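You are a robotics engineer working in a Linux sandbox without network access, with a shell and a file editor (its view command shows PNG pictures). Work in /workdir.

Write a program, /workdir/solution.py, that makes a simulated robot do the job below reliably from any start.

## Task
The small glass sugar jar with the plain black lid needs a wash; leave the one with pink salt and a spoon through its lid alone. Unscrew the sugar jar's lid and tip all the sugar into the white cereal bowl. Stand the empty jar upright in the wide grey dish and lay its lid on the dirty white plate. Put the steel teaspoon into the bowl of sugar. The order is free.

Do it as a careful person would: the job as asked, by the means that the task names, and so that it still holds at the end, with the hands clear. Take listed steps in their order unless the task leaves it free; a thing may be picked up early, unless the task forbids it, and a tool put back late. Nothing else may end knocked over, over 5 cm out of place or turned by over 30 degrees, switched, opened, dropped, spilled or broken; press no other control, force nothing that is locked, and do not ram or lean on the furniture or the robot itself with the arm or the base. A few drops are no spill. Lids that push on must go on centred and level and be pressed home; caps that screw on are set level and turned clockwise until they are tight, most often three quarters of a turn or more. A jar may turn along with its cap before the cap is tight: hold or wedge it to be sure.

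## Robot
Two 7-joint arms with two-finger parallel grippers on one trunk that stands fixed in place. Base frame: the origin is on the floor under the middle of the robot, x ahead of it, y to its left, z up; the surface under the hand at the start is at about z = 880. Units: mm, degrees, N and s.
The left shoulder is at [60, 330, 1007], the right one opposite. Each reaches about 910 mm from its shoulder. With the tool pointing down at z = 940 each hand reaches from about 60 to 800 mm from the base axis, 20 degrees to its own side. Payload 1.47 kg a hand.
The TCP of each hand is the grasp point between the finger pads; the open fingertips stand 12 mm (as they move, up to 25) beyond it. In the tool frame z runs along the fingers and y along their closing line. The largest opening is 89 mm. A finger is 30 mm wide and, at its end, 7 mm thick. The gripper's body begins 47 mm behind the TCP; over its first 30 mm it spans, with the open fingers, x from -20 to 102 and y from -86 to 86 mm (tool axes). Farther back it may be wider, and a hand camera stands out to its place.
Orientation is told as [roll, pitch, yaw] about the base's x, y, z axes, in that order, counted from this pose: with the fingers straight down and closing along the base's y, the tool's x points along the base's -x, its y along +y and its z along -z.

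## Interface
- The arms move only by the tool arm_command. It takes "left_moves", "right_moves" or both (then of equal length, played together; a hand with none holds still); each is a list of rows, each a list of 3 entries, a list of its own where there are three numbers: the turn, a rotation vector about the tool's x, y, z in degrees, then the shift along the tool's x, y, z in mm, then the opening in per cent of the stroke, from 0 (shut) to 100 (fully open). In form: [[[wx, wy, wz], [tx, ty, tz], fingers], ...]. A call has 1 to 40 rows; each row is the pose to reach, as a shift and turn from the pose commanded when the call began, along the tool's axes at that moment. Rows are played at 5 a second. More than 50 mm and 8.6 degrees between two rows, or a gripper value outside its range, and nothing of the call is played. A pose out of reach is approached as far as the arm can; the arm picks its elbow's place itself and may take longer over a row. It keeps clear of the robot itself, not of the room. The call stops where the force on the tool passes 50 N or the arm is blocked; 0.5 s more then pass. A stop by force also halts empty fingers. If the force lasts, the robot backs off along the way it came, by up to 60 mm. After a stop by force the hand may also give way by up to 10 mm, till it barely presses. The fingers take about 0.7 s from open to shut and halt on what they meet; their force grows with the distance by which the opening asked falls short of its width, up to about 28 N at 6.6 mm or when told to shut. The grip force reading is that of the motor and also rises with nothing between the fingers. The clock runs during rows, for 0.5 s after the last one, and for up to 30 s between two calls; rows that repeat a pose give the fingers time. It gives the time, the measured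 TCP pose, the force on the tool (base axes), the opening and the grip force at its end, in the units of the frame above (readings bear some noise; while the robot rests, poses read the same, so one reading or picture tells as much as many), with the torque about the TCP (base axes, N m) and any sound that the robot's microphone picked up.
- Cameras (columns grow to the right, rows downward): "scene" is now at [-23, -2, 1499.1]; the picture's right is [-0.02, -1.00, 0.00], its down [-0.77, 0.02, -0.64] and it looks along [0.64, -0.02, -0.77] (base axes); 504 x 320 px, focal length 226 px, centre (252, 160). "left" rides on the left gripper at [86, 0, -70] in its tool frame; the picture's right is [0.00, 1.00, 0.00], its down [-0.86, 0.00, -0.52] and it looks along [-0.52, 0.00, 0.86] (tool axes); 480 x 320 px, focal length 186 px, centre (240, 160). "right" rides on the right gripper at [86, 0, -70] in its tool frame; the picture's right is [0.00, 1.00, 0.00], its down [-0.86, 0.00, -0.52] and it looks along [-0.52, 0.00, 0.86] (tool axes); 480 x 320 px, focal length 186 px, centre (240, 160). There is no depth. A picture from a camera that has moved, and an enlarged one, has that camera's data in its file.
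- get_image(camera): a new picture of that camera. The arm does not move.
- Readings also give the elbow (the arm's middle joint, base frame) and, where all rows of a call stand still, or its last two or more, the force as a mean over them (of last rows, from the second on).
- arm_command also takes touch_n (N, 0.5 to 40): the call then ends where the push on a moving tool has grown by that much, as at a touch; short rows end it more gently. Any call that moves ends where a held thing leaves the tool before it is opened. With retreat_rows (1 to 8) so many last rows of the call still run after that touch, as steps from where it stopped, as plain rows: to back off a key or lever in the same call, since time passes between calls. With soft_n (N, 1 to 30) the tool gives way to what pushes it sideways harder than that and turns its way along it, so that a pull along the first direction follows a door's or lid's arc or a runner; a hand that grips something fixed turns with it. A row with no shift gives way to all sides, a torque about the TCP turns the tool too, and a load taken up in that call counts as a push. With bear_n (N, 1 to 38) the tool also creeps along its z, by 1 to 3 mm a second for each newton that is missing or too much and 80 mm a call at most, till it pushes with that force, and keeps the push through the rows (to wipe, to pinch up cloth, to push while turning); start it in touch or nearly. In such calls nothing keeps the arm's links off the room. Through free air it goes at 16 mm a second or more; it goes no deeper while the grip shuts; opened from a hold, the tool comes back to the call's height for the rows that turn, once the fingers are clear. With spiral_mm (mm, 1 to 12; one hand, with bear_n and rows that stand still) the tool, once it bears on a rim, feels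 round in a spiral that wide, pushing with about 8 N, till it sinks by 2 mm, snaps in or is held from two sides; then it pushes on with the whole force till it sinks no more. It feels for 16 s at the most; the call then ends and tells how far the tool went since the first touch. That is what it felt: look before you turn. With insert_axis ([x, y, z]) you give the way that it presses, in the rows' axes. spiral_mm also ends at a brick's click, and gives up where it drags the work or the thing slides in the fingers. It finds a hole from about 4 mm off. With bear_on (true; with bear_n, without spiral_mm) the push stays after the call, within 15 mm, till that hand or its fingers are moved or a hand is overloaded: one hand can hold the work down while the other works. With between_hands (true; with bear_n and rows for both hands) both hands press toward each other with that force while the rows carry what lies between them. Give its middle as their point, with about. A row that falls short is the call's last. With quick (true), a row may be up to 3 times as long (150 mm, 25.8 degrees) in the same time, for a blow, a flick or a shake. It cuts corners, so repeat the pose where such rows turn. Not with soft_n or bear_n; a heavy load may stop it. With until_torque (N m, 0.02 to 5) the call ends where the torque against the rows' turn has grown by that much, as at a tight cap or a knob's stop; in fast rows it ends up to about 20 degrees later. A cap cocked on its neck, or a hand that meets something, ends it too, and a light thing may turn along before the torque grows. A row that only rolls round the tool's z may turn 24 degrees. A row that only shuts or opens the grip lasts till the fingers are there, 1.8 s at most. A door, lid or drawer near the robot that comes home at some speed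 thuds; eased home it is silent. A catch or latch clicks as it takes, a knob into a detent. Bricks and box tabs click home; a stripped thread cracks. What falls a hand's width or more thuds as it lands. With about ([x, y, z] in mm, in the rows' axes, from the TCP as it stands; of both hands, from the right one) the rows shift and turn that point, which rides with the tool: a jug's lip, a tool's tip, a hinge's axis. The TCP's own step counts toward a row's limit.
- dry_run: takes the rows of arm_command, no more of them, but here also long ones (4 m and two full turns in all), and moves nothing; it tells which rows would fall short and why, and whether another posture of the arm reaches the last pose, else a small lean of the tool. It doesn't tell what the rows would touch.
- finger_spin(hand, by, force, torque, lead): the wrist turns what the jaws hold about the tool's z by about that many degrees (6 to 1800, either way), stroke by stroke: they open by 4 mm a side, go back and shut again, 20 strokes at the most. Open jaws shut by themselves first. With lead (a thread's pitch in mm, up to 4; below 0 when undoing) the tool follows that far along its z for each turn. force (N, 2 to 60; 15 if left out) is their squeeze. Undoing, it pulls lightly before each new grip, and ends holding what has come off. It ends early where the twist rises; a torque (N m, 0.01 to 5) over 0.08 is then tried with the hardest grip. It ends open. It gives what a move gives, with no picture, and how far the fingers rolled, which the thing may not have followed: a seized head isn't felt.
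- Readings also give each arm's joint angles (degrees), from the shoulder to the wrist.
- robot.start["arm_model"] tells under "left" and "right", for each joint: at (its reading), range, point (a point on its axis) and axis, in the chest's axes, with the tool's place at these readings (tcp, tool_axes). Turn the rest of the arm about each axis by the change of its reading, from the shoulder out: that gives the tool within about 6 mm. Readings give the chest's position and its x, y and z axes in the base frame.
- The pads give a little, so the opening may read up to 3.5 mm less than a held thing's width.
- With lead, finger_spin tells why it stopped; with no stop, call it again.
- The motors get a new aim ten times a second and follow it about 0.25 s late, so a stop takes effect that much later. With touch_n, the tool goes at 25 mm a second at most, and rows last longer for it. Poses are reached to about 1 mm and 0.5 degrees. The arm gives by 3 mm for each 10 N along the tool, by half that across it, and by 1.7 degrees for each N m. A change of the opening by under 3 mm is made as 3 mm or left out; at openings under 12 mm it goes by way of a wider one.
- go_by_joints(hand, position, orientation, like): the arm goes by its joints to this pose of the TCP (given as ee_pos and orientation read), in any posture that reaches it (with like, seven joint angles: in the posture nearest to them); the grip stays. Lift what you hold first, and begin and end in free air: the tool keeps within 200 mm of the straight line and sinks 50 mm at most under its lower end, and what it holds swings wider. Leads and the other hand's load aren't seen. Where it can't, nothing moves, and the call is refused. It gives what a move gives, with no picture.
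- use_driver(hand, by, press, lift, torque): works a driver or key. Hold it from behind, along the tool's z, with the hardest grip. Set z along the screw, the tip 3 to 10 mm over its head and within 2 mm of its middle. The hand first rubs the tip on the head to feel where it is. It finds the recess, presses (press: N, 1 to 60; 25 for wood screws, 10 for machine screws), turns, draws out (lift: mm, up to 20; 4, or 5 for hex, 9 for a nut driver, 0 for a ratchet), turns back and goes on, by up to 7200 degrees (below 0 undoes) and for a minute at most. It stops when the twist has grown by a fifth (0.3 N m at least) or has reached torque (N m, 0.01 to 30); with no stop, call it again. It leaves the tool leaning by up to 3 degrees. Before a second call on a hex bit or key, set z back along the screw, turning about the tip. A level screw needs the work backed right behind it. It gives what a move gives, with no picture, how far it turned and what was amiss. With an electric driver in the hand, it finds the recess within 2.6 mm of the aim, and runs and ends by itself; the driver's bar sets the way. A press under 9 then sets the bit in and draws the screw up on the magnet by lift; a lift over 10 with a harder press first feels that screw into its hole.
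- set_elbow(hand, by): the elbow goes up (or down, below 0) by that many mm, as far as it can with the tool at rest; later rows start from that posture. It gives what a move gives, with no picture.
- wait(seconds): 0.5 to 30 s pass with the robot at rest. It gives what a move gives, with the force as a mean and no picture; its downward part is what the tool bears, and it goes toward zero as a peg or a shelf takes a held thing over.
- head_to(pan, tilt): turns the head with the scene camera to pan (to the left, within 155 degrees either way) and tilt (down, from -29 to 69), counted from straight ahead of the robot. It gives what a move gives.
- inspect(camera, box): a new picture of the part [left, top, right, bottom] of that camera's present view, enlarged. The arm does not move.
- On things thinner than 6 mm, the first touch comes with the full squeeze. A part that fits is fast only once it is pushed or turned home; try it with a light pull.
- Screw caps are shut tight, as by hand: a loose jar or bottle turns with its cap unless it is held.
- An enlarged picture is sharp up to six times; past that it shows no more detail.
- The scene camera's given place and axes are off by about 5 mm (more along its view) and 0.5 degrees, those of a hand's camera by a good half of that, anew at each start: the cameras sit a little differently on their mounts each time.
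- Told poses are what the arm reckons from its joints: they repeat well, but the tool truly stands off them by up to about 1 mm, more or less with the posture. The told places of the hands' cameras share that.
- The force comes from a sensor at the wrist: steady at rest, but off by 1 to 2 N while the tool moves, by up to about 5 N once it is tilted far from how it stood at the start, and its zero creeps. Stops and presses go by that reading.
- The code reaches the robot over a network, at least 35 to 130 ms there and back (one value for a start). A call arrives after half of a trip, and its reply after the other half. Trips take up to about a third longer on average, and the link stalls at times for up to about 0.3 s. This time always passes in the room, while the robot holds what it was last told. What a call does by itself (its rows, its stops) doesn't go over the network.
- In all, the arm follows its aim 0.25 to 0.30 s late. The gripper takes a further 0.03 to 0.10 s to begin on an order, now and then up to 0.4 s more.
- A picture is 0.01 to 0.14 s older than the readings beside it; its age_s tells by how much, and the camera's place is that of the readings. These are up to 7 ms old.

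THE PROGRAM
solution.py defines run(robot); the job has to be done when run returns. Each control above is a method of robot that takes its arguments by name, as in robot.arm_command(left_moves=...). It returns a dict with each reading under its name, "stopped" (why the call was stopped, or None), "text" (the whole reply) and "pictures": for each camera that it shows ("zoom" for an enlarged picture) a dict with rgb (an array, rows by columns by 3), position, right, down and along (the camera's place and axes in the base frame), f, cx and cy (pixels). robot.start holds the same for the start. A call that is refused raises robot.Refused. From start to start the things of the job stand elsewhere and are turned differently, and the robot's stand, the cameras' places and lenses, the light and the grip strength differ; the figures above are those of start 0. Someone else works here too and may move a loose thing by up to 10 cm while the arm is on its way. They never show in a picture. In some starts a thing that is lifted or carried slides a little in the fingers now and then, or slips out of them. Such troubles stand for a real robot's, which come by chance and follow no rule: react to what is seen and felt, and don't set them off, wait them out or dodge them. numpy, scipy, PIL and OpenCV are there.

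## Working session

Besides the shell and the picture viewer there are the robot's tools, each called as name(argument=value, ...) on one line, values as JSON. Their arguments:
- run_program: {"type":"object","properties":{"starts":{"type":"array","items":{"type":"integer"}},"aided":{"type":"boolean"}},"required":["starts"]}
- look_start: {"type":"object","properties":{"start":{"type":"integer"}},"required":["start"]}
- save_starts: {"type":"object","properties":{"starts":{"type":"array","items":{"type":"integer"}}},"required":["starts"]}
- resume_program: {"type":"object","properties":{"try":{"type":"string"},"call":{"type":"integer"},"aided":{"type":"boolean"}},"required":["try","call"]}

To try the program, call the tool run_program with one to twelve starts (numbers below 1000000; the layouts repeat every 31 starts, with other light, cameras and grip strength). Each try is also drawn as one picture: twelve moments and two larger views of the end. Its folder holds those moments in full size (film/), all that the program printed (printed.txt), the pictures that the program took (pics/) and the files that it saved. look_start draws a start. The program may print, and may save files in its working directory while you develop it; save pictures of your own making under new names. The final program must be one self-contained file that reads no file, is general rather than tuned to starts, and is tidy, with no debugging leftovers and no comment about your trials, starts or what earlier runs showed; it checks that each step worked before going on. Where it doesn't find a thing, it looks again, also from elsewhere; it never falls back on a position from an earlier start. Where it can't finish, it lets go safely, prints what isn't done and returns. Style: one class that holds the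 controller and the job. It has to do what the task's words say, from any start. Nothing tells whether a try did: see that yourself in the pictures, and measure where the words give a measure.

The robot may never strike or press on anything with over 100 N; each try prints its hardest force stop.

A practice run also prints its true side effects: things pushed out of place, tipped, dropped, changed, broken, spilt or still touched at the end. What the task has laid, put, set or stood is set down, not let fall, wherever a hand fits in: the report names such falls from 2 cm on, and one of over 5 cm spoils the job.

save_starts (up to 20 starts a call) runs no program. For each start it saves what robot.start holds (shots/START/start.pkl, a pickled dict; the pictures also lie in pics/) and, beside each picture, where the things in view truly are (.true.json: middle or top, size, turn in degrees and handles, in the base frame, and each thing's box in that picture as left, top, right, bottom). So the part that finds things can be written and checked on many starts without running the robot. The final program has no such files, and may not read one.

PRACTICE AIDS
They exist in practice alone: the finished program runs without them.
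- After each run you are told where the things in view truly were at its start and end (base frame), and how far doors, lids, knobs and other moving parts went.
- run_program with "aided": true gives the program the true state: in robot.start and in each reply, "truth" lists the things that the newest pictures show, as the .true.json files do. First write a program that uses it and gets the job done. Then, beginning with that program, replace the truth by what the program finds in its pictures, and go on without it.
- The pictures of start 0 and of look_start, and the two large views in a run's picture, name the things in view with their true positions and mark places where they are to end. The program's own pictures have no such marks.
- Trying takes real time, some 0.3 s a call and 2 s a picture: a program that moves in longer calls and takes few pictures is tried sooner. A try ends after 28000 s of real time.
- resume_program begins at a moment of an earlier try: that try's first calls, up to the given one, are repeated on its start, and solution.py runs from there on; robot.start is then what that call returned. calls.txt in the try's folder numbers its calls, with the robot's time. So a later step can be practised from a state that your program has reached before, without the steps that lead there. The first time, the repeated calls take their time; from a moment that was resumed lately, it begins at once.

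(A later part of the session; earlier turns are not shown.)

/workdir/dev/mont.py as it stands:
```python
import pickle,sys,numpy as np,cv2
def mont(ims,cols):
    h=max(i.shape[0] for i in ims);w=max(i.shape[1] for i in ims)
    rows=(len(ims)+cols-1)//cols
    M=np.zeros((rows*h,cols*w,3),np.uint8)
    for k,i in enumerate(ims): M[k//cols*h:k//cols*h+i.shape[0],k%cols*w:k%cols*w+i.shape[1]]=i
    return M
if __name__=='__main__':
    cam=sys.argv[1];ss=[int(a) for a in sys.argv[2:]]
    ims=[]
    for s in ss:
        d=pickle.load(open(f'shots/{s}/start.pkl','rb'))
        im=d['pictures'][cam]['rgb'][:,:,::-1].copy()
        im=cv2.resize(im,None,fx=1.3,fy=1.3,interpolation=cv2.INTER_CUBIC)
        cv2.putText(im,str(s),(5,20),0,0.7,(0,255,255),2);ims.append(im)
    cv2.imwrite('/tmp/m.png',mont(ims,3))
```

View /tmp/m.png

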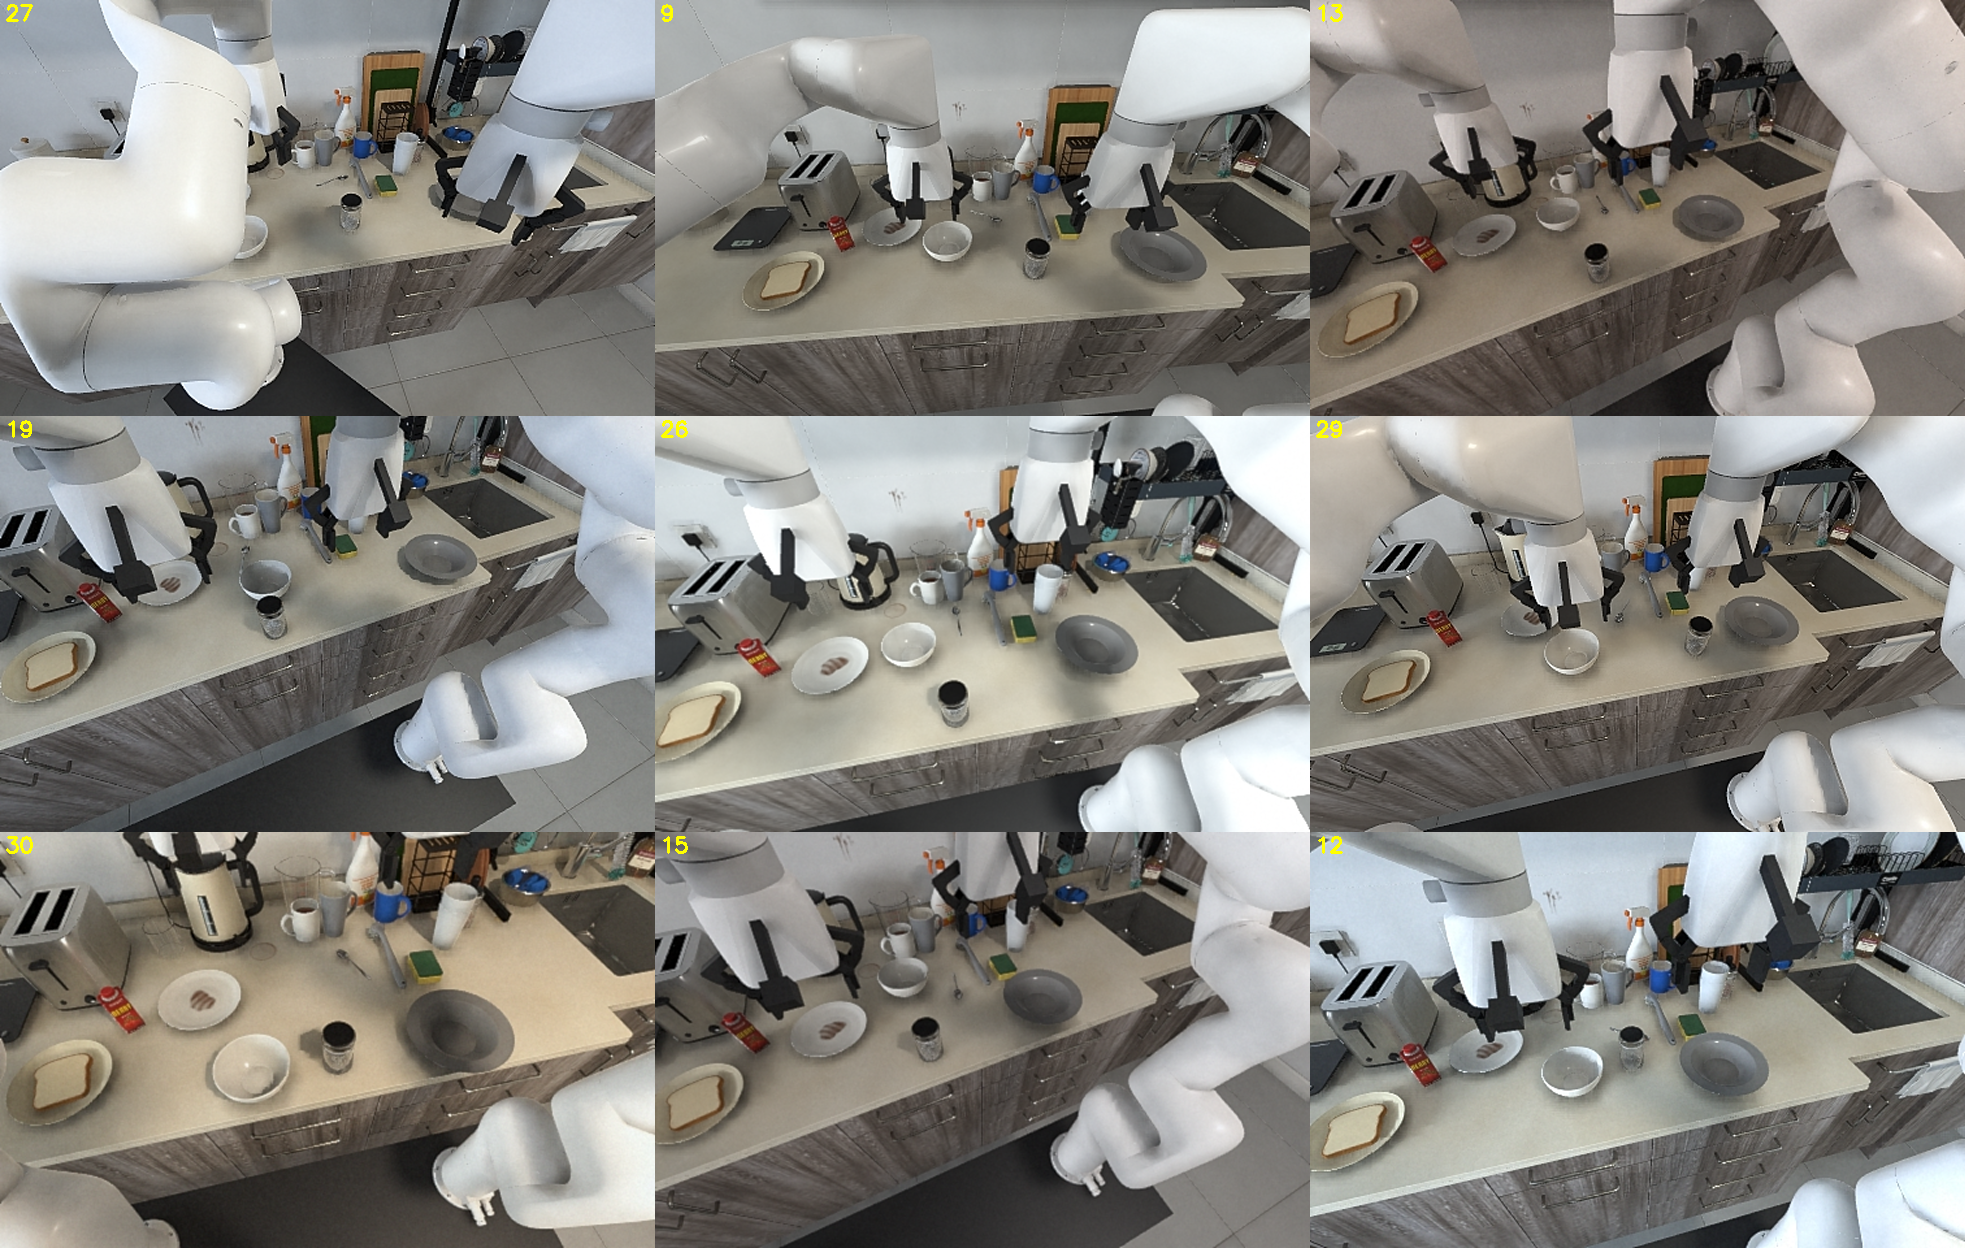

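```bash
cd /workdir; cat > dev/base.py <<'E'
import numpy as np, cv2, time
from scipy.spatial.transform import Rotation as Rot
R0=np.diag([-1.,1,-1])
def rpy2R(o): return Rot.from_euler('xyz',o,degrees=True).as_matrix()@R0
def R2rpy(R): return Rot.from_matrix(R@R0).as_euler('xyz',degrees=True)
def rv(v): return Rot.from_rotvec(np.radians(v)).as_matrix()
def tool(yaw,pitch,roll=0):
    "yaw: heading of the fingers, pitch: below the horizontal"
    return rv([0,0,yaw])@rv([0,pitch-90,0])@R0@rv([0,0,roll])
class B:
    def __init__(s,robot):
        s.r=robot;s.s=dict(robot.start);s.grip={h:100. if s.s[h+'_width']>85 else 0. for h in('left','right')}
        s.T={}
        s.upd(robot.start)
    def upd(s,d):
        for k,v in d.items():
            if k!='pictures': s.s[k]=v
        tr=d.get('truth')
        if tr:
            for t in (tr['things'] if isinstance(tr,dict) else tr): s.T[t['name']]=t
        return d
    def pose(s,h): return np.array(s.s[h+'_ee_pos']),rpy2R(s.s[h+'_orientation'])
    def show(s,h,tag=''):
        d=s.s
        print(tag,h,'t',d['time_s'],d[h+'_ee_pos'],d[h+'_orientation'],'F',d[h+'_ft_force'],'T',d[h+'_ft_torque'],'w',d[h+'_width'],d[h+'_grip_force'],'q',d[h+'_joint angles'],'stop',d.get('stopped'))
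    def rows(s,h,poses,g=None):
        p0,Rc=s.pose(h)
        g=s.grip[h] if g is None else g
        return [[list(map(float,Rot.from_matrix(Rc.T@R).as_rotvec(degrees=True))),list(map(float,Rc.T@(p-p0))),float(g)] for p,R in poses]
    def line(s,h,p,R=None,step=35,ang=7):
        p0,Rc=s.pose(h);p=np.array(p,float)
        R=Rc if R is None else R
        w=Rot.from_matrix(R@Rc.T).as_rotvec(degrees=True)
        n=int(max(1,np.ceil(np.linalg.norm(p-p0)/step),np.ceil(np.linalg.norm(w)/ang)))
        return [(p0+(p-p0)*k/n,rv(w*k/n)@Rc) for k in range(1,n+1)]
    def move(s,h,p,R=None,g=None,step=35,ang=7,**kw):
        if g is not None: s.grip[h]=g
        P=s.line(h,p,R,step,ang)
        while P:
            d=s.upd(s.r.arm_command(**{h+'_moves':s.rows(h,P[:40])},**kw));P=P[40:]
            if d['stopped']: break
        return d
    def fingers(s,h,g,n=1):
        s.grip[h]=g
        return s.upd(s.r.arm_command(**{h+'_moves':[[[0,0,0],[0,0,0],g]]*n}))
    def zoom(s,cam,P,half):
        pic=s.upd(s.r.get_image(camera=cam))['pictures'][cam]
        d=np.array(P)-pic['position'];z=d@pic['along']
        u=pic['cx']+pic['f']*(d@pic['right'])/z;v=pic['cy']+pic['f']*(d@pic['down'])/z;r=half*pic['f']/z
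        H,W=pic['rgb'].shape[:2]
        box=[int(max(0,u-r)),int(max(0,v-r)),int(min(W,u+r)),int(min(H,v+r))]
        d=s.upd(s.r.inspect(camera=cam,box=box));z=d['pictures']['zoom']
        print('zoom',box,z['rgb'].shape,z['f'],z['cx'],z['cy'])
        return z
E
cat > dev/e1.py <<'E'
def run(robot):
    b=B(robot)
    print(robot.start.keys()); print(type(robot.start.get('truth')), dir(robot))
    d=b.move('left',[300,450,1250],tool(0,90)); print(d['text'], d.keys(), list(d.get('pictures',{})))
    d=b.move('right',[300,-450,1250],tool(0,90)); b.show('right')
    d=robot.get_image(camera='scene'); print(d['text'],d.keys())
    d=robot.inspect(camera='scene',box=[130,60,400,220]); print(d['text'],d['pictures']['zoom']['rgb'].shape)
    d=robot.inspect(camera='scene',box=[0,0,504,320]); print(d['text'],d['pictures']['zoom']['rgb'].shape)
    J=np.array(b.T['sugar jar']['centre']);S=np.array(b.T['teaspoon']['centre'])
    b.zoom('scene',J,80)
    b.move('right',[S[0]-20,S[1],1000],tool(0,90));b.show('right')
    b.zoom('right',S,90)
    b.move('right',[400,-300,1200],tool(0,90))
    d=robot.dry_run(right_moves=b.rows('right',[(J+[0,-150,100],tool(90,15))])); print(d)
    d=robot.dry_run(right_moves=b.rows('right',[(J+[0,-150,100],tool(60,15))])); print(d)
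    d=robot.dry_run(right_moves=b.rows('right',[(J+[-100,0,100],tool(0,15))])); print(d)
    b.move('right',J+[0,-130,100],tool(90,20));b.show('right')
    b.zoom('right',J,80)
    robot.get_image(camera='scene')
    b.move('right',[450,-350,1150],tool(0,90));b.show('right')
    b.zoom('right',b.T['pasta bowl']['centre'],140)
    b.move('right',[650,-350,1200],tool(0,90));b.show('right')
    robot.inspect(camera='right',box=[0,0,480,320])
E
cat dev/base.py dev/e1.py > solution.py
```

```text
(no output)
```

run_program(starts=[0], aided=true)

```text
start 0: the program ran to its end; ended at 22 s after 23 calls; force stops 0; side effects: none; picture: runs/003_start0/film.png
truly, at the start (base frame, mm): sugar jar middle [351.0, -84.0, 932.0], turned 153.0 degrees; cereal bowl middle [371.0, 103.0, 914.0], turned -64.0 degrees; pasta bowl middle [388.0, -315.0, 902.0], turned -170.0 degrees; sugar jar lid middle [351.0, -84.0, 981.0], turned 153.0 degrees; lunch plate middle [601.0, 284.0, 890.0], turned -6.0 degrees; teaspoon middle [697.0, -52.0, 887.0], turned 115.0 degrees
truly, at the end (base frame, mm): sugar jar middle [351.0, -84.0, 932.0], turned 153.0 degrees; cereal bowl middle [371.0, 103.0, 914.0], turned -64.0 degrees; pasta bowl middle [388.0, -315.0, 902.0], turned -170.0 degrees; sugar jar lid middle [351.0, -84.0, 981.0], turned 153.0 degrees; lunch plate middle [601.0, 284.0, 890.0], turned -6.0 degrees; teaspoon middle [697.0, -52.0, 887.0], turned 115.0 degrees; plastic beaker middle [695.0, -404.0, 977.0], turned -90.0 degrees; plastic beaker middle [695.0, -404.0, 943.0], turned -90.0 degrees; salt spoon middle [771.0, -493.0, 976.0], turned -115.0 degrees; steel pot clip middle [755.0, -588.0, 1259.0], turned -90.0 degrees;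 salt jar lid middle [771.0, -493.0, 983.0], turned -90.0 degrees; sponge middle [600.0, -305.0, 896.0]; cutlery caddy middle [767.0, -618.0, 1212.0], turned -90.0 degrees; frother plunger middle [755.0, -614.0, 1232.0], turned -90.0 degrees; dish brush middle [675.0, -228.0, 900.0], turned 1.0 degrees; salt jar middle [771.0, -493.0, 932.0], turned -90.0 degrees
truly, parts that move: kettle switch turns from 0 (shut) to 14 (open) degrees: 0 at the start, 0 to 0 on the way, 0 at the end; spray bottle trigger turns from 0 (shut) to 20 (open) degrees: -0 at the start, -0 to -0 on the way, -0 at the end; tea drawer slides from 0 (shut) to 420 (open) mm: 0 at the start, 0 to 0 on the way, 0 at the end; cutlery drawer slides from 0 (shut) to 420 (open) mm: 0 at the start, 0 to 0 on the way, 0 at the end
8.0]}, {'name': 'pasta bowl', 'centre': [388.0, -315.0, 902.0], 'size': [230.0, 226.0, 45.0], 'yaw': -170.0, 'tilt': 0, 'foot_top_z': [880.0, 925.0]}, {'name': 'sugar jar lid', 'centre': [351.0, -84.0, 981.0], 'size': [68.0, 68.0, 20.0], 'yaw': 153.0, 'tilt': 0, 'foot_top_z': [971.0, 991.0]}, {'name': 'lunch plate', 'centre': [601.0, 284.0, 890.0], 'size': [200.0, 197.0, 20.0], 'yaw': -6.0, 'tilt': 0, 'foot_top_z': [880.0, 900.0]}, {'name': 'teaspoon', 'centre': [697.0, -52.0, 887.0], 'size': [140.0, 29.0, 14.0], 'yaw': 115.0, 'tilt': 0, 'foot_top_z': [880.0, 894.0], 'handles': [[705.0, -70.0, 887.0]]}, {'name': 'sponge', 'centre': [600.0, -305.0, 896.0], 'corners': [[647.0, -278.0, 883.0], [557.0, -272.0, 883.0], [553.0, -332.0, 897.0], [643.0, -338.0, 909.0]], 'top_z': 912.0}, {'name': 'lid', 'centre': [580.0, 438.0, 996.0], 'size': [27.0, 27.0, 11.0], 'yaw': -60.0, 'tilt': 0, 'foot_top_z': [990.0, 1001.0]}, {'name': 'plastic beaker', 'centre': [695.0, -404.0, 977.0], 'size':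 [82.0, 82.0, 125.0], 'yaw': -90.0, 'tilt': 0, 'foot_top_z': [914.0, 1040.0]}, {'name': 'slice of bread', 'centre': [449.0, 559.0, 893.0], 'corners': [[503.0, 518.0, 896.0], [489.0, 615.0, 893.0], [389.0, 593.0, 897.0], [407.0, 506.0, 889.0]], 'top_z': 899.0}, {'name': 'plastic beaker', 'centre': [695.0, -404.0, 943.0], 'size': [82.0, 82.0, 125.0], 'yaw': -90.0, 'tilt': 0, 'foot_top_z': [880.0, 1005.0]}, {'name': 'bread plate', 'centre': [450.0, 560.0, 890.0], 'size': [200.0, 197.0, 20.0], 'yaw': -90.0, 'tilt': 0, 'foot_top_z': [880.0, 900.0]}, {'name': 'juice box', 'centre': [580.0, 438.0, 939.0], 'size': [48.0, 38.0, 118.0], 'yaw': -60.0, 'tilt': 0, 'foot_top_z': [880.0, 998.0]}, {'name': 'dish brush', 'centre': [675.0, -228.0, 900.0], 'size': [250.0, 50.0, 39.0], 'yaw': 1.0, 'tilt': 0, 'foot_top_z': [880.0, 919.0], 'handles': [[610.0, -230.0, 893.0]]}], 'pictures': {}}
 right t 16.8 [365.9, -239.1, 1085.0] [19.0, -48.5, 49.4] F [-0.5, -0.3, -0.5] T [0.09, -0.07, -0.05] w 88.7 0.2 q [92.8, -115.9, -44.8, 145.4, -53.5, 86.2, -175.4] stop None
zoom [216, 24, 331, 139] (320, 480, 3) 518.6 146.8 378.4
 right t 20.0 [450.1, -350.1, 1150.4] [0.0, 0.1, -0.2] F [0.2, -0.5, 0.1] T [0.08, 0.01, 0.0] w 88.7 0.1 q [98.7, -54.0, -52.1, 97.7, -44.6, 114.5, -140.4] stop None
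zoom [170, 0, 354, 156] (320, 480, 3) 382.3 194.9 328.2
 right t 22.1 [617.4, -349.1, 1192.0] [0.0, 0.0, 0.0] F [-0.3, -0.4, 0.0] T [0.05, -0.02, 0.01] w 88.7 0.0 q [161.2, -45.7, -98.3, 24.5, -61.6, 126.3, -168.2] stop None
```

```bash
cd /workdir; ls runs/003_start0 runs/003_start0/*/; cut -c1-420 runs/003_start0/printed.txt | grep -v -E '^(left|right)_|^chest'; cat runs/003_start0/calls.txt | cut -c1-200
```

```text
runs/003_start0:
calls.txt
film
film.png
pics
printed.txt
solution.py

runs/003_start0/film/:
00_0s.png
01_5s.png
02_5s.png
03_5s.png
04_5s.png
05_13s.png
06_13s.png
07_17s.png
08_17s.png
09_22s.png
10_22s.png
11_22s.png

runs/003_start0/pics/:
000_left.json
000_left.png
000_right.json
000_right.png
000_scene.json
000_scene.png
003_scene.json
003_scene.png
004_zoom.json
004_zoom.png
005_zoom.json
005_zoom.png
006_scene.json
006_scene.png
007_zoom.json
007_zoom.png
009_right.json
009_right.png
010_zoom.json
010_zoom.png
017_right.json
017_right.png
018_zoom.json
018_zoom.png
019_scene.json
019_scene.png
021_right.json
021_right.png
022_zoom.json
022_zoom.png
025_zoom.json
025_zoom.png
dict_keys(['stopped', 'text', 'time_s', 'left_ee_pos', 'left_orientation', 'left_ft_force', 'left_ft_torque', 'left_width', 'left_grip_force', 'left_joint angles', 'left_elbow', 'right_ee_pos', 'right_orientation', 'right_ft_force', 'right_ft_torque', 'right_width', 'right_grip_force', 'right_joint angles', 'right_elbow', 'chest position', 'chest axes', 'head pan, tilt', 'truth', 'pictures', 'arm_model'])
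<class 'list'> ['Refused', '__class__', '__delattr__', '__dict__', '__dir__', '__doc__', '__eq__', '__firstlineno__', '__format__', '__ge__', '__getattr__', '__getattribute__', '__getstate__', '__gt__', '__hash__', '__init__', '__init_subclass__', '__le__', '__lt__', '__module__', '__ne__', '__new__', '__reduce__', '__reduce_ex__', '__repr__', '__setattr__', '__sizeof__', '__static_attributes__', '__str__', '__subcla
time_s: 2.4
left joints allow a turn about the tool's z of: [50.0, -360.0]
head pan, tilt: [-1.4, 50.2] dict_keys(['stopped', 'text', 'time_s', 'left_ee_pos', 'left_orientation', 'left_ft_force', 'left_ft_torque', 'left_width', 'left_grip_force', 'left_joint angles', 'left_elbow', 'right_ee_pos', 'right_orientation', 'right_ft_force', 'right_ft_torque', 'right_width', 'right_grip_force', 'right_joint angles', 'right_elbow', "left joints allow a turn about the tool's z of", 'chest position',
 right t 5.0 [300.8, -449.6, 1250.5] [0.1, 0.0, 0.0] F [0.3, 0.3, 0.3] T [-0.03, 0.04, 0.01] w 88.7 0.1 q [59.5, -46.9, -33.1, 91.4, -29.6, 126.5, -163.2] stop None
taken dict_keys(['stopped', 'text', 'taken', 'truth', 'pictures'])
1.87 times; it has an f, cx and cy of its own (320, 504, 3)
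1.00 times; it has an f, cx and cy of its own (320, 504, 3)
zoom [249, 157, 303, 211] (320, 504, 3) 1337.6 109.8 17.8
 right t 10.0 [675.6, -53.3, 997.3] [-0.1, 0.2, -0.2] F [0.3, -0.9, -0.4] T [0.11, 0.04, 0.01] w 88.7 0.1 q [37.3, 56.6, -44.4, 33.3, 36.0, 97.8, -165.4] stop None
zoom [160, 77, 319, 236] (320, 480, 3) 375.1 241.0 167.0
{'stopped': None, 'text': 'right hand would fall short: row 1 (row 1: joint 2, 7 at its end (1 is at the shoulder); short by 63.0 mm and 37.0 degrees; another posture of the arm reaches the last pose)', 'right hand would fall short': 'row 1 (row 1: joint 2, 7 at its end (1 is at the shoulder); short by 63.0 mm and 37.0 degrees; another posture of the arm reaches the last pose)', 'truth': [{'name': 'sugar jar', 'centr
{'stopped': None, 'text': 'right hand would fall short: row 1 (row 1: joint 2, 7 at its end (1 is at the shoulder); short by 40.0 mm and 20.0 degrees; another posture of the arm reaches the last pose)', 'right hand would fall short': 'row 1 (row 1: joint 2, 7 at its end (1 is at the shoulder); short by 40.0 mm and 20.0 degrees; another posture of the arm reaches the last pose)', 'truth': [{'name': 'sugar jar', 'centr
{'stopped': None, 'text': 'every row is in reach', 'every row is in reach': '', 'truth': [{'name': 'sugar jar', 'centre': [351.0, -84.0, 932.0], 'size': [66.0, 66.0, 105.0], 'yaw': 153.0, 'tilt': 0, 'foot_top_z': [880.0, 985.0]}, {'name': 'cereal bowl', 'centre': [371.0, 103.0, 914.0], 'size': [150.0, 148.0, 68.0], 'yaw': -64.0, 'tilt': 0, 'foot_top_z': [880.0, 948.0]}, {'name': 'pasta bowl', 'centre': [388.0, -315.0
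 right t 16.8 [365.9, -239.1, 1085.0] [19.0, -48.5, 49.4] F [-0.5, -0.3, -0.5] T [0.09, -0.07, -0.05] w 88.7 0.2 q [92.8, -115.9, -44.8, 145.4, -53.5, 86.2, -175.4] stop None
zoom [216, 24, 331, 139] (320, 480, 3) 518.6 146.8 378.4
 right t 20.0 [450.1, -350.1, 1150.4] [0.0, 0.1, -0.2] F [0.2, -0.5, 0.1] T [0.08, 0.01, 0.0] w 88.7 0.1 q [98.7, -54.0, -52.1, 97.7, -44.6, 114.5, -140.4] stop None
zoom [170, 0, 354, 156] (320, 480, 3) 382.3 194.9 328.2
 right t 22.1 [617.4, -349.1, 1192.0] [0.0, 0.0, 0.0] F [-0.3, -0.4, 0.0] T [0.05, -0.02, 0.01] w 88.7 0.0 q [161.2, -45.7, -98.3, 24.5, -61.6, 126.3, -168.2] stop None
1 2.4 s arm_command
2 5.0 s arm_command
3 5.1 s get_image
4 5.2 s inspect
5 5.3 s inspect
6 5.5 s get_image
7 5.6 s inspect
8 10.0 s arm_command
9 10.1 s get_image
10 10.2 s inspect
11 13.4 s arm_command
12 13.6 s dry_run
13 13.7 s dry_run
14 13.8 s dry_run
15 16.8 s arm_command
16 16.9 s get_image
17 17.0 s inspect
18 17.1 s get_image
19 20.0 s arm_command
20 20.1 s get_image
21 20.2 s inspect
22 22.1 s arm_command
23 22.2 s inspect
```

View /workdir/runs/003_start0/film.png

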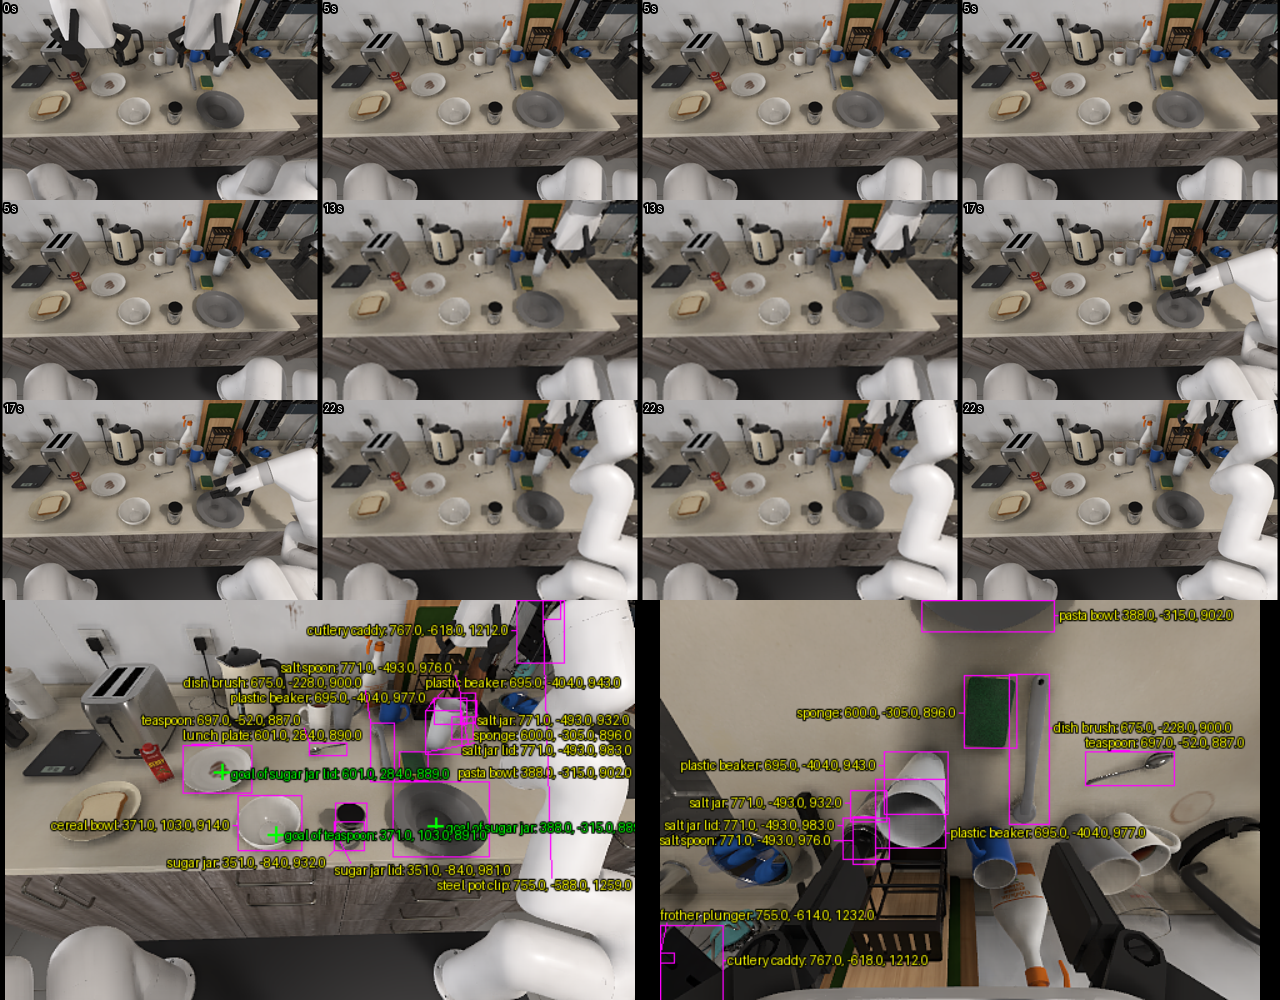

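```bash
cd /workdir; cat > dev/v.py <<'E'
import sys,cv2,numpy as np,glob,os
sys.path.insert(0,'/workdir/dev')
from mont import mont
# v.py cols scale files...
cols=int(sys.argv[1]);sc=float(sys.argv[2]);ims=[]
for f in sys.argv[3:]:
    im=cv2.imread(f);im=cv2.resize(im,None,fx=sc,fy=sc,interpolation=cv2.INTER_CUBIC if sc>1 else cv2.INTER_AREA)
    cv2.putText(im,os.path.basename(f)[:-4],(3,14),0,0.5,(0,255,255),1);ims.append(im)
cv2.imwrite('/tmp/m.png',mont(ims,cols))
E
python3 dev/v.py 3 1.25 runs/003_start0/pics/{004,007,010,018,022,025}_zoom.png
```

```text
(no output)
```

View /tmp/m.png

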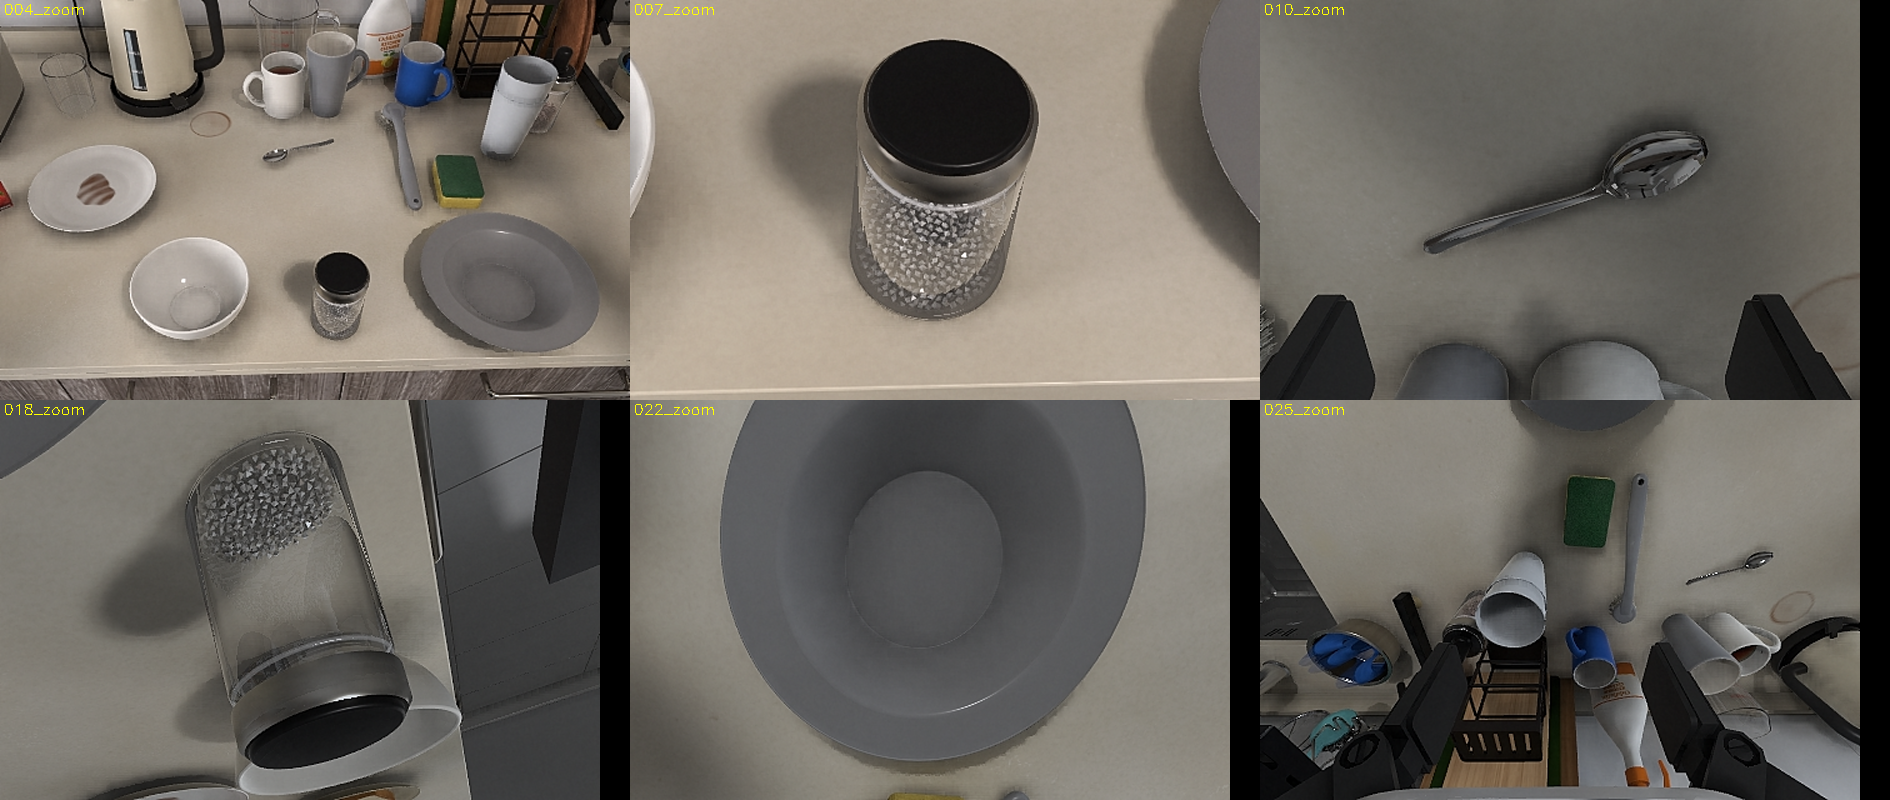

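```bash
cd /workdir; cat > dev/kin.py <<'E'
import numpy as np
from scipy.spatial.transform import Rotation as Rot
class Kin:
    def __init__(s,start,h):
        m=start['arm_model'][h];A=np.array(start['chest axes']).T;c=np.array(start['chest position'])
        s.q0=np.radians(m['at']);s.rng=np.radians(m['range'])
        s.P=np.array(m['point'])@A.T+c;s.W=np.array(m['axis'])@A.T;s.W/=np.linalg.norm(s.W,axis=1)[:,None]
        s.tcp=A@m['tcp']+c;s.R=A@np.array(m['tool_axes']).T
        s.K=np.array([np.cross(np.eye(3),w) for w in s.W]);s.K2=s.K@s.K
    def fk(s,q):
        q=np.atleast_2d(q)-s.q0;n=len(q)
        R=np.tile(np.eye(3),(n,1,1));t=np.zeros((n,3));P=np.zeros((n,7,3));W=np.zeros((n,7,3))
        for j in range(7):
            P[:,j]=R@s.P[j]+t;W[:,j]=R@s.W[j]
            R=R@(np.eye(3)+np.sin(q[:,j,None,None])*s.K[j]+(1-np.cos(q[:,j,None,None]))*s.K2[j])
            t=P[:,j]-R@s.P[j]
        return R@s.tcp+t,R@s.R,P,W
    def step(s,q,p,R,wt=np.ones(7),lam=15.):
        pc,Rc,P,W=s.fk(q)
        e=np.c_[p-pc,250*Rot.from_matrix(R@Rc.transpose(0,2,1)).as_rotvec()]
        J=np.concatenate([np.cross(W,pc[:,None]-P),250*W],2).transpose(0,2,1)
        Jw=J*wt[...,None,:]
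        G=Jw.transpose(0,2,1)@np.linalg.inv(Jw@J.transpose(0,2,1)+lam**2*np.eye(6))
        return (G@e[...,None])[...,0],e,G,J
    def ik(s,q,p,R,it=40):
        q=np.atleast_2d(q).copy();wt=np.ones_like(q)
        for i in range(it):
            dq,e,G,J=s.step(q,p,R,wt)
            dq/=np.maximum(1,np.abs(dq).max(1)/0.3)[:,None]
            q=np.clip(q+dq,s.rng[:,0]+.05,s.rng[:,1]-.05)
            wt=np.where(np.minimum(q-s.rng[:,0],s.rng[:,1]-q)<.1,.02,1.)
        return q,np.linalg.norm(e,axis=1)
E
cat > dev/e2.py <<'E'
import pickle
def run(robot):
    b=B(robot);log=[]
    def mv(h,p,R,n=1,g=None):
        p0,Rc=b.pose(h);w=Rot.from_matrix(R@Rc.T).as_rotvec(degrees=True)
        for k in range(1,n+1):
            q0=b.s[h+'_joint angles'];a=b.pose(h)
            pk=p0+(np.array(p)-p0)*k/n;Rk=rv(w*k/n)@Rc
            d=b.move(h,pk,Rk,g)
            log.append((h,q0,a,(pk,Rk),b.pose(h),b.s[h+'_joint angles'],b.s[h+'_elbow']))
        b.show(h)
    def gj(h,p,R,like=None):
        kw={} if like is None else {'like':like}
        try:
            d=b.upd(robot.go_by_joints(hand=h,position=list(map(float,p)),orientation=list(map(float,R2rpy(R))),**kw));b.show(h,'GJ')
        except robot.Refused as e: print('refused',e)
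    mv('left',[300,450,1250],tool(0,90),3)
    mv('right',[450,-200,1100],tool(0,90),2)
    mv('right',[450,-200,1100],tool(0,90),2)
    mv('right',[450,-300,1100],tool(-90,90),2)
    mv('right',[500,0,1100],tool(45,45),3)
    mv('right',[550,100,1100],tool(45,10),3)
    mv('right',[550,100,1100],tool(45,10,120),3)
    mv('right',[550,100,1100],tool(45,10,0),1)
    mv('right',[450,-100,1100],tool(0,90),3)
    mv('right',[450,-150,1100],tool(0,90),1)
    # look at the right hand with the left camera
    gj('left',[420,230,1150],tool(-90,0)@rv([0,31,0]))
    for g in (100,76,30,0):
        b.fingers('right',g);b.show('right')
        if g==100:
            b.zoom('left',[450,-150,1230],200)
            robot.get_image(camera='right')
    b.zoom('left',[450,-150,1150],100)
    mv('right',[450,-150,1100],tool(90,90),1)
    for g in (0,30,76,100):
        b.fingers('right',g);b.show('right')
        b.zoom('left',[450,-150,1170],110)
    b.zoom('left',[450,-150,1230],200)
    robot.get_image(camera='scene')
    pickle.dump(log,open('log.pkl','wb'))
E
cat dev/base.py dev/kin.py dev/e2.py > solution.py
```

```text
(no output)
```

run_program(starts=[0])

```text
start 0: the program ran to its end; ended at 59 s after 49 calls; force stops 0; side effects: none; picture: runs/004_start0/film.png
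truly, at the start (base frame, mm): sugar jar middle [351.0, -84.0, 932.0], turned 153.0 degrees; cereal bowl middle [371.0, 103.0, 914.0], turned -64.0 degrees; pasta bowl middle [388.0, -315.0, 902.0], turned -170.0 degrees; sugar jar lid middle [351.0, -84.0, 981.0], turned 153.0 degrees; lunch plate middle [601.0, 284.0, 890.0], turned -6.0 degrees; teaspoon middle [697.0, -52.0, 887.0], turned 115.0 degrees
truly, at the end (base frame, mm): sugar jar middle [351.0, -84.0, 932.0], turned 153.0 degrees; cereal bowl middle [371.0, 103.0, 914.0], turned -64.0 degrees; pasta bowl middle [388.0, -315.0, 902.0], turned -170.0 degrees; sugar jar lid middle [351.0, -84.0, 981.0], turned 153.0 degrees; lunch plate middle [601.0, 284.0, 890.0], turned -6.0 degrees; teaspoon middle [697.0, -52.0, 887.0], turned 115.0 degrees; sponge middle [600.0, -305.0, 896.0]; dish brush middle [675.0, -228.0, 900.0], turned 1.0 degrees; juice box middle [580.0, 438.0, 939.0], turned -60.0 degrees; plastic beaker middle [695.0, -404.0, 977.0], turned -90.0 degrees; plastic beaker middle [695.0, -404.0, 943.0], turned -90.0 degrees; latte mug middle [825.0, -125.0, 947.0], turned -75.0 degrees; slice of bread middle [449.0, 559.0, 893.0]; bread plate middle [450.0, 560.0, 890.0], turned -90.0 degrees; tea drawer middle [519.0, 100.0, 754.0], slid to 0.0 (shut 0.0, open 420.0); cutlery drawer middle [517.0, -400.0, 752.0], slid to 0.0 (shut 0.0, open 420.0)
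truly, parts that move: cutlery drawer slides from 0 (shut) to 420 (open) mm: 0 at the start, 0 to 0 on the way, 0 at the end; tea drawer slides from 0 (shut) to 420 (open) mm: 0 at the start, 0 to 0 on the way, 0 at the end; kettle switch turns from 0 (shut) to 14 (open) degrees: 0 at the start, 0 to 0 on the way, 0 at the end; kettle lid turns from 0 (shut) to 82 (open) degrees: -0 at the start, -0 to -0 on the way, -0 at the end
9, -0.08] w 88.7 0.0 q [175.6, -18.1, -130.8, 127.4, 0.5, -39.1, -174.4] stop None
 right t 38.3 [450.2, -100.9, 1100.3] [0.3, -0.2, 0.0] F [0.3, -0.4, 0.6] T [0.04, 0.03, -0.01] w 88.7 0.2 q [118.3, -25.3, -70.5, 99.6, -23.7, 89.0, -130.1] stop None
 right t 39.3 [449.8, -148.9, 1100.9] [0.0, 0.2, 0.2] F [0.0, 0.4, 0.2] T [-0.03, 0.0, 0.01] w 88.7 0.1 q [109.1, -30.7, -63.7, 103.3, -27.1, 91.4, -131.9] stop None
GJ left t 44.6 [420.7, 229.3, 1150.1] [-0.2, -59.2, -90.0] F [-1.6, 1.0, 0.2] T [-0.05, -0.15, 0.22] w 88.7 0.0 q [-22.9, -18.9, 3.5, 121.7, 56.2, 99.9, 68.5] stop None
 right t 46.2 [450.0, -149.6, 1099.8] [-0.1, 0.3, 0.1] F [0.5, 0.0, 0.1] T [0.0, 0.07, -0.01] w 88.7 0.2 q [109.1, -30.6, -63.9, 103.3, -27.1, 91.5, -131.8] stop None
zoom [174, 127, 328, 281] (320, 480, 3) 387.2 217.1 68.6
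 right t 47.6 [449.8, -150.8, 1099.6] [-0.1, 0.3, 0.1] F [0.1, 0.1, -0.1] T [-0.01, 0.02, 0.0] w 68.0 0.2 q [109.0, -30.7, -63.7, 103.4, -27.1, 91.5, -131.9] stop None
 right t 48.8 [450.9, -149.8, 1099.9] [-0.1, 0.3, 0.0] F [-0.5, -0.4, 0.1] T [0.05, -0.07, 0.01] w 26.8 0.0 q [109.2, -30.4, -64.1, 103.1, -27.0, 91.4, -132.0] stop None
 right t 50.2 [450.9, -149.8, 1099.9] [-0.1, 0.3, 0.0] F [-0.6, -0.3, 0.0] T [0.04, -0.09, 0.0] w 0.0 22.8 q [109.2, -30.4, -64.1, 103.1, -27.0, 91.4, -132.0] stop None
zoom [213, 134, 290, 211] (320, 480, 3) 774.5 192.2 108.1
 right t 53.7 [449.6, -150.0, 1099.8] [0.0, -0.2, 80.7] F [0.1, -0.1, 0.1] T [0.01, 0.0, 0.0] w 0.0 22.8 q [169.6, -93.9, -25.2, 96.0, -86.5, 154.7, -175.3] stop None
 right t 54.5 [449.6, -150.4, 1100.2] [-0.1, 0.0, 80.6] F [-0.1, 0.0, 0.0] T [-0.01, 0.0, 0.01] w 0.0 23.0 q [169.6, -93.7, -25.3, 95.9, -86.5, 154.7, -175.3] stop None
zoom [209, 138, 294, 223] (320, 480, 3) 701.6 196.7 82.8
 right t 56.0 [449.6, -150.4, 1100.3] [-0.1, 0.0, 80.6] F [-0.1, -0.1, 0.1] T [0.0, -0.02, 0.01] w 26.8 0.0 q [169.6, -93.7, -25.3, 95.9, -86.5, 154.7, -175.3] stop None
zoom [209, 138, 294, 223] (320, 480, 3) 701.6 196.7 82.8
 right t 57.2 [449.6, -150.4, 1100.3] [-0.1, 0.0, 80.6] F [0.0, 0.0, 0.0] T [0.0, 0.0, 0.0] w 66.8 0.1 q [169.6, -93.7, -25.3, 95.9, -86.5, 154.7, -175.3] stop None
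zoom [209, 138, 294, 223] (320, 480, 3) 701.6 196.7 82.8
 right t 58.7 [449.6, -150.4, 1100.3] [-0.1, 0.0, 80.6] F [0.0, 0.0, 0.1] T [-0.01, -0.01, 0.0] w 88.7 0.0 q [169.6, -93.7, -25.3, 95.9, -86.5, 154.7, -175.3] stop None
zoom [209, 138, 294, 223] (320, 480, 3) 701.6 196.7 82.8
zoom [174, 127, 328, 281] (320, 480, 3) 387.2 217.1 68.6
```

```bash
cd /workdir; ls runs/004_start0 runs/004_start0/pics/*.png; head -10 runs/004_start0/printed.txt | cut -c1-220; python3 dev/v.py 3 1.3 runs/004_start0/pics/*_zoom.png runs/004_start0/pics/0[1-9]*_{right,scene}.png
```

```text
runs/004_start0/pics/000_left.png
runs/004_start0/pics/000_right.png
runs/004_start0/pics/000_scene.png
runs/004_start0/pics/034_left.png
runs/004_start0/pics/035_zoom.png
runs/004_start0/pics/036_right.png
runs/004_start0/pics/041_left.png
runs/004_start0/pics/042_zoom.png
runs/004_start0/pics/045_left.png
runs/004_start0/pics/046_zoom.png
runs/004_start0/pics/049_left.png
runs/004_start0/pics/050_zoom.png
runs/004_start0/pics/052_left.png
runs/004_start0/pics/053_zoom.png
runs/004_start0/pics/055_left.png
runs/004_start0/pics/056_zoom.png
runs/004_start0/pics/057_left.png
runs/004_start0/pics/058_zoom.png
runs/004_start0/pics/059_scene.png

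runs/004_start0:
calls.txt
film
film.png
log.pkl
pics
printed.txt
solution.py
 left t 4.8 [300.3, 449.5, 1249.6] [-0.2, -0.1, 0.0] F [-0.2, -0.1, 0.2] T [0.0, -0.03, 0.0] w 88.7 0.0 q [60.0, -47.4, -33.1, 91.7, -29.9, 126.5, -162.7] stop None
 right t 7.6 [451.0, -200.1, 1099.7] [0.0, 0.1, -0.1] F [0.1, -0.2, -0.1] T [0.02, 0.0, 0.01] w 88.7 0.1 q [37.8, -13.2, -16.8, 108.3, -3.8, 84.4, -158.2] stop None
 right t 9.3 [449.1, -200.0, 1100.8] [0.0, 0.0, 0.0] F [0.0, -0.2, 0.0] T [0.03, 0.0, 0.0] w 88.7 0.1 q [37.8, -13.5, -16.6, 108.5, -3.9, 84.5, -158.0] stop None
 right t 13.3 [450.1, -299.7, 1100.5] [0.1, -0.1, -90.1] F [-0.4, -0.2, 0.2] T [0.01, -0.06, 0.0] w 88.7 0.0 q [21.4, -17.2, -14.0, 112.0, -4.2, 84.7, -81.5] stop None
 right t 19.5 [500.0, -0.3, 1099.7] [0.0, -45.0, 45.0] F [-0.5, 0.5, 0.0] T [-0.05, -0.06, -0.07] w 88.7 0.1 q [85.1, -20.2, -47.0, 129.3, -19.5, 20.7, -175.6] stop None
 right t 22.7 [539.6, 77.2, 1101.2] [0.7, -72.7, 44.6] F [-0.4, 0.4, -0.7] T [0.04, -0.1, -0.09] w 88.7 0.0 q [172.0, -7.5, -134.2, 130.5, -12.4, -28.3, -176.4] stop None
 right t 28.2 [550.0, 99.2, 1100.5] [78.7, 29.1, -50.5] F [-0.6, 0.9, -0.5] T [0.02, -0.07, -0.16] w 88.7 0.0 q [161.1, -30.3, -106.5, 126.2, 16.7, -41.5, -100.9] stop None
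 right t 32.0 [550.2, 98.4, 1100.1] [62.2, -67.9, -18.5] F [-0.4, 0.1, -0.6] T [0.05, -0.09, -0.08] w 88.7 0.0 q [175.6, -18.1, -130.8, 127.4, 0.5, -39.1, -174.4] stop None
 right t 38.3 [450.2, -100.9, 1100.3] [0.3, -0.2, 0.0] F [0.3, -0.4, 0.6] T [0.04, 0.03, -0.01] w 88.7 0.2 q [118.3, -25.3, -70.5, 99.6, -23.7, 89.0, -130.1] stop None
 right t 39.3 [449.8, -148.9, 1100.9] [0.0, 0.2, 0.2] F [0.0, 0.4, 0.2] T [-0.03, 0.0, 0.01] w 88.7 0.1 q [109.1, -30.7, -63.7, 103.3, -27.1, 91.4, -131.9] stop None
```

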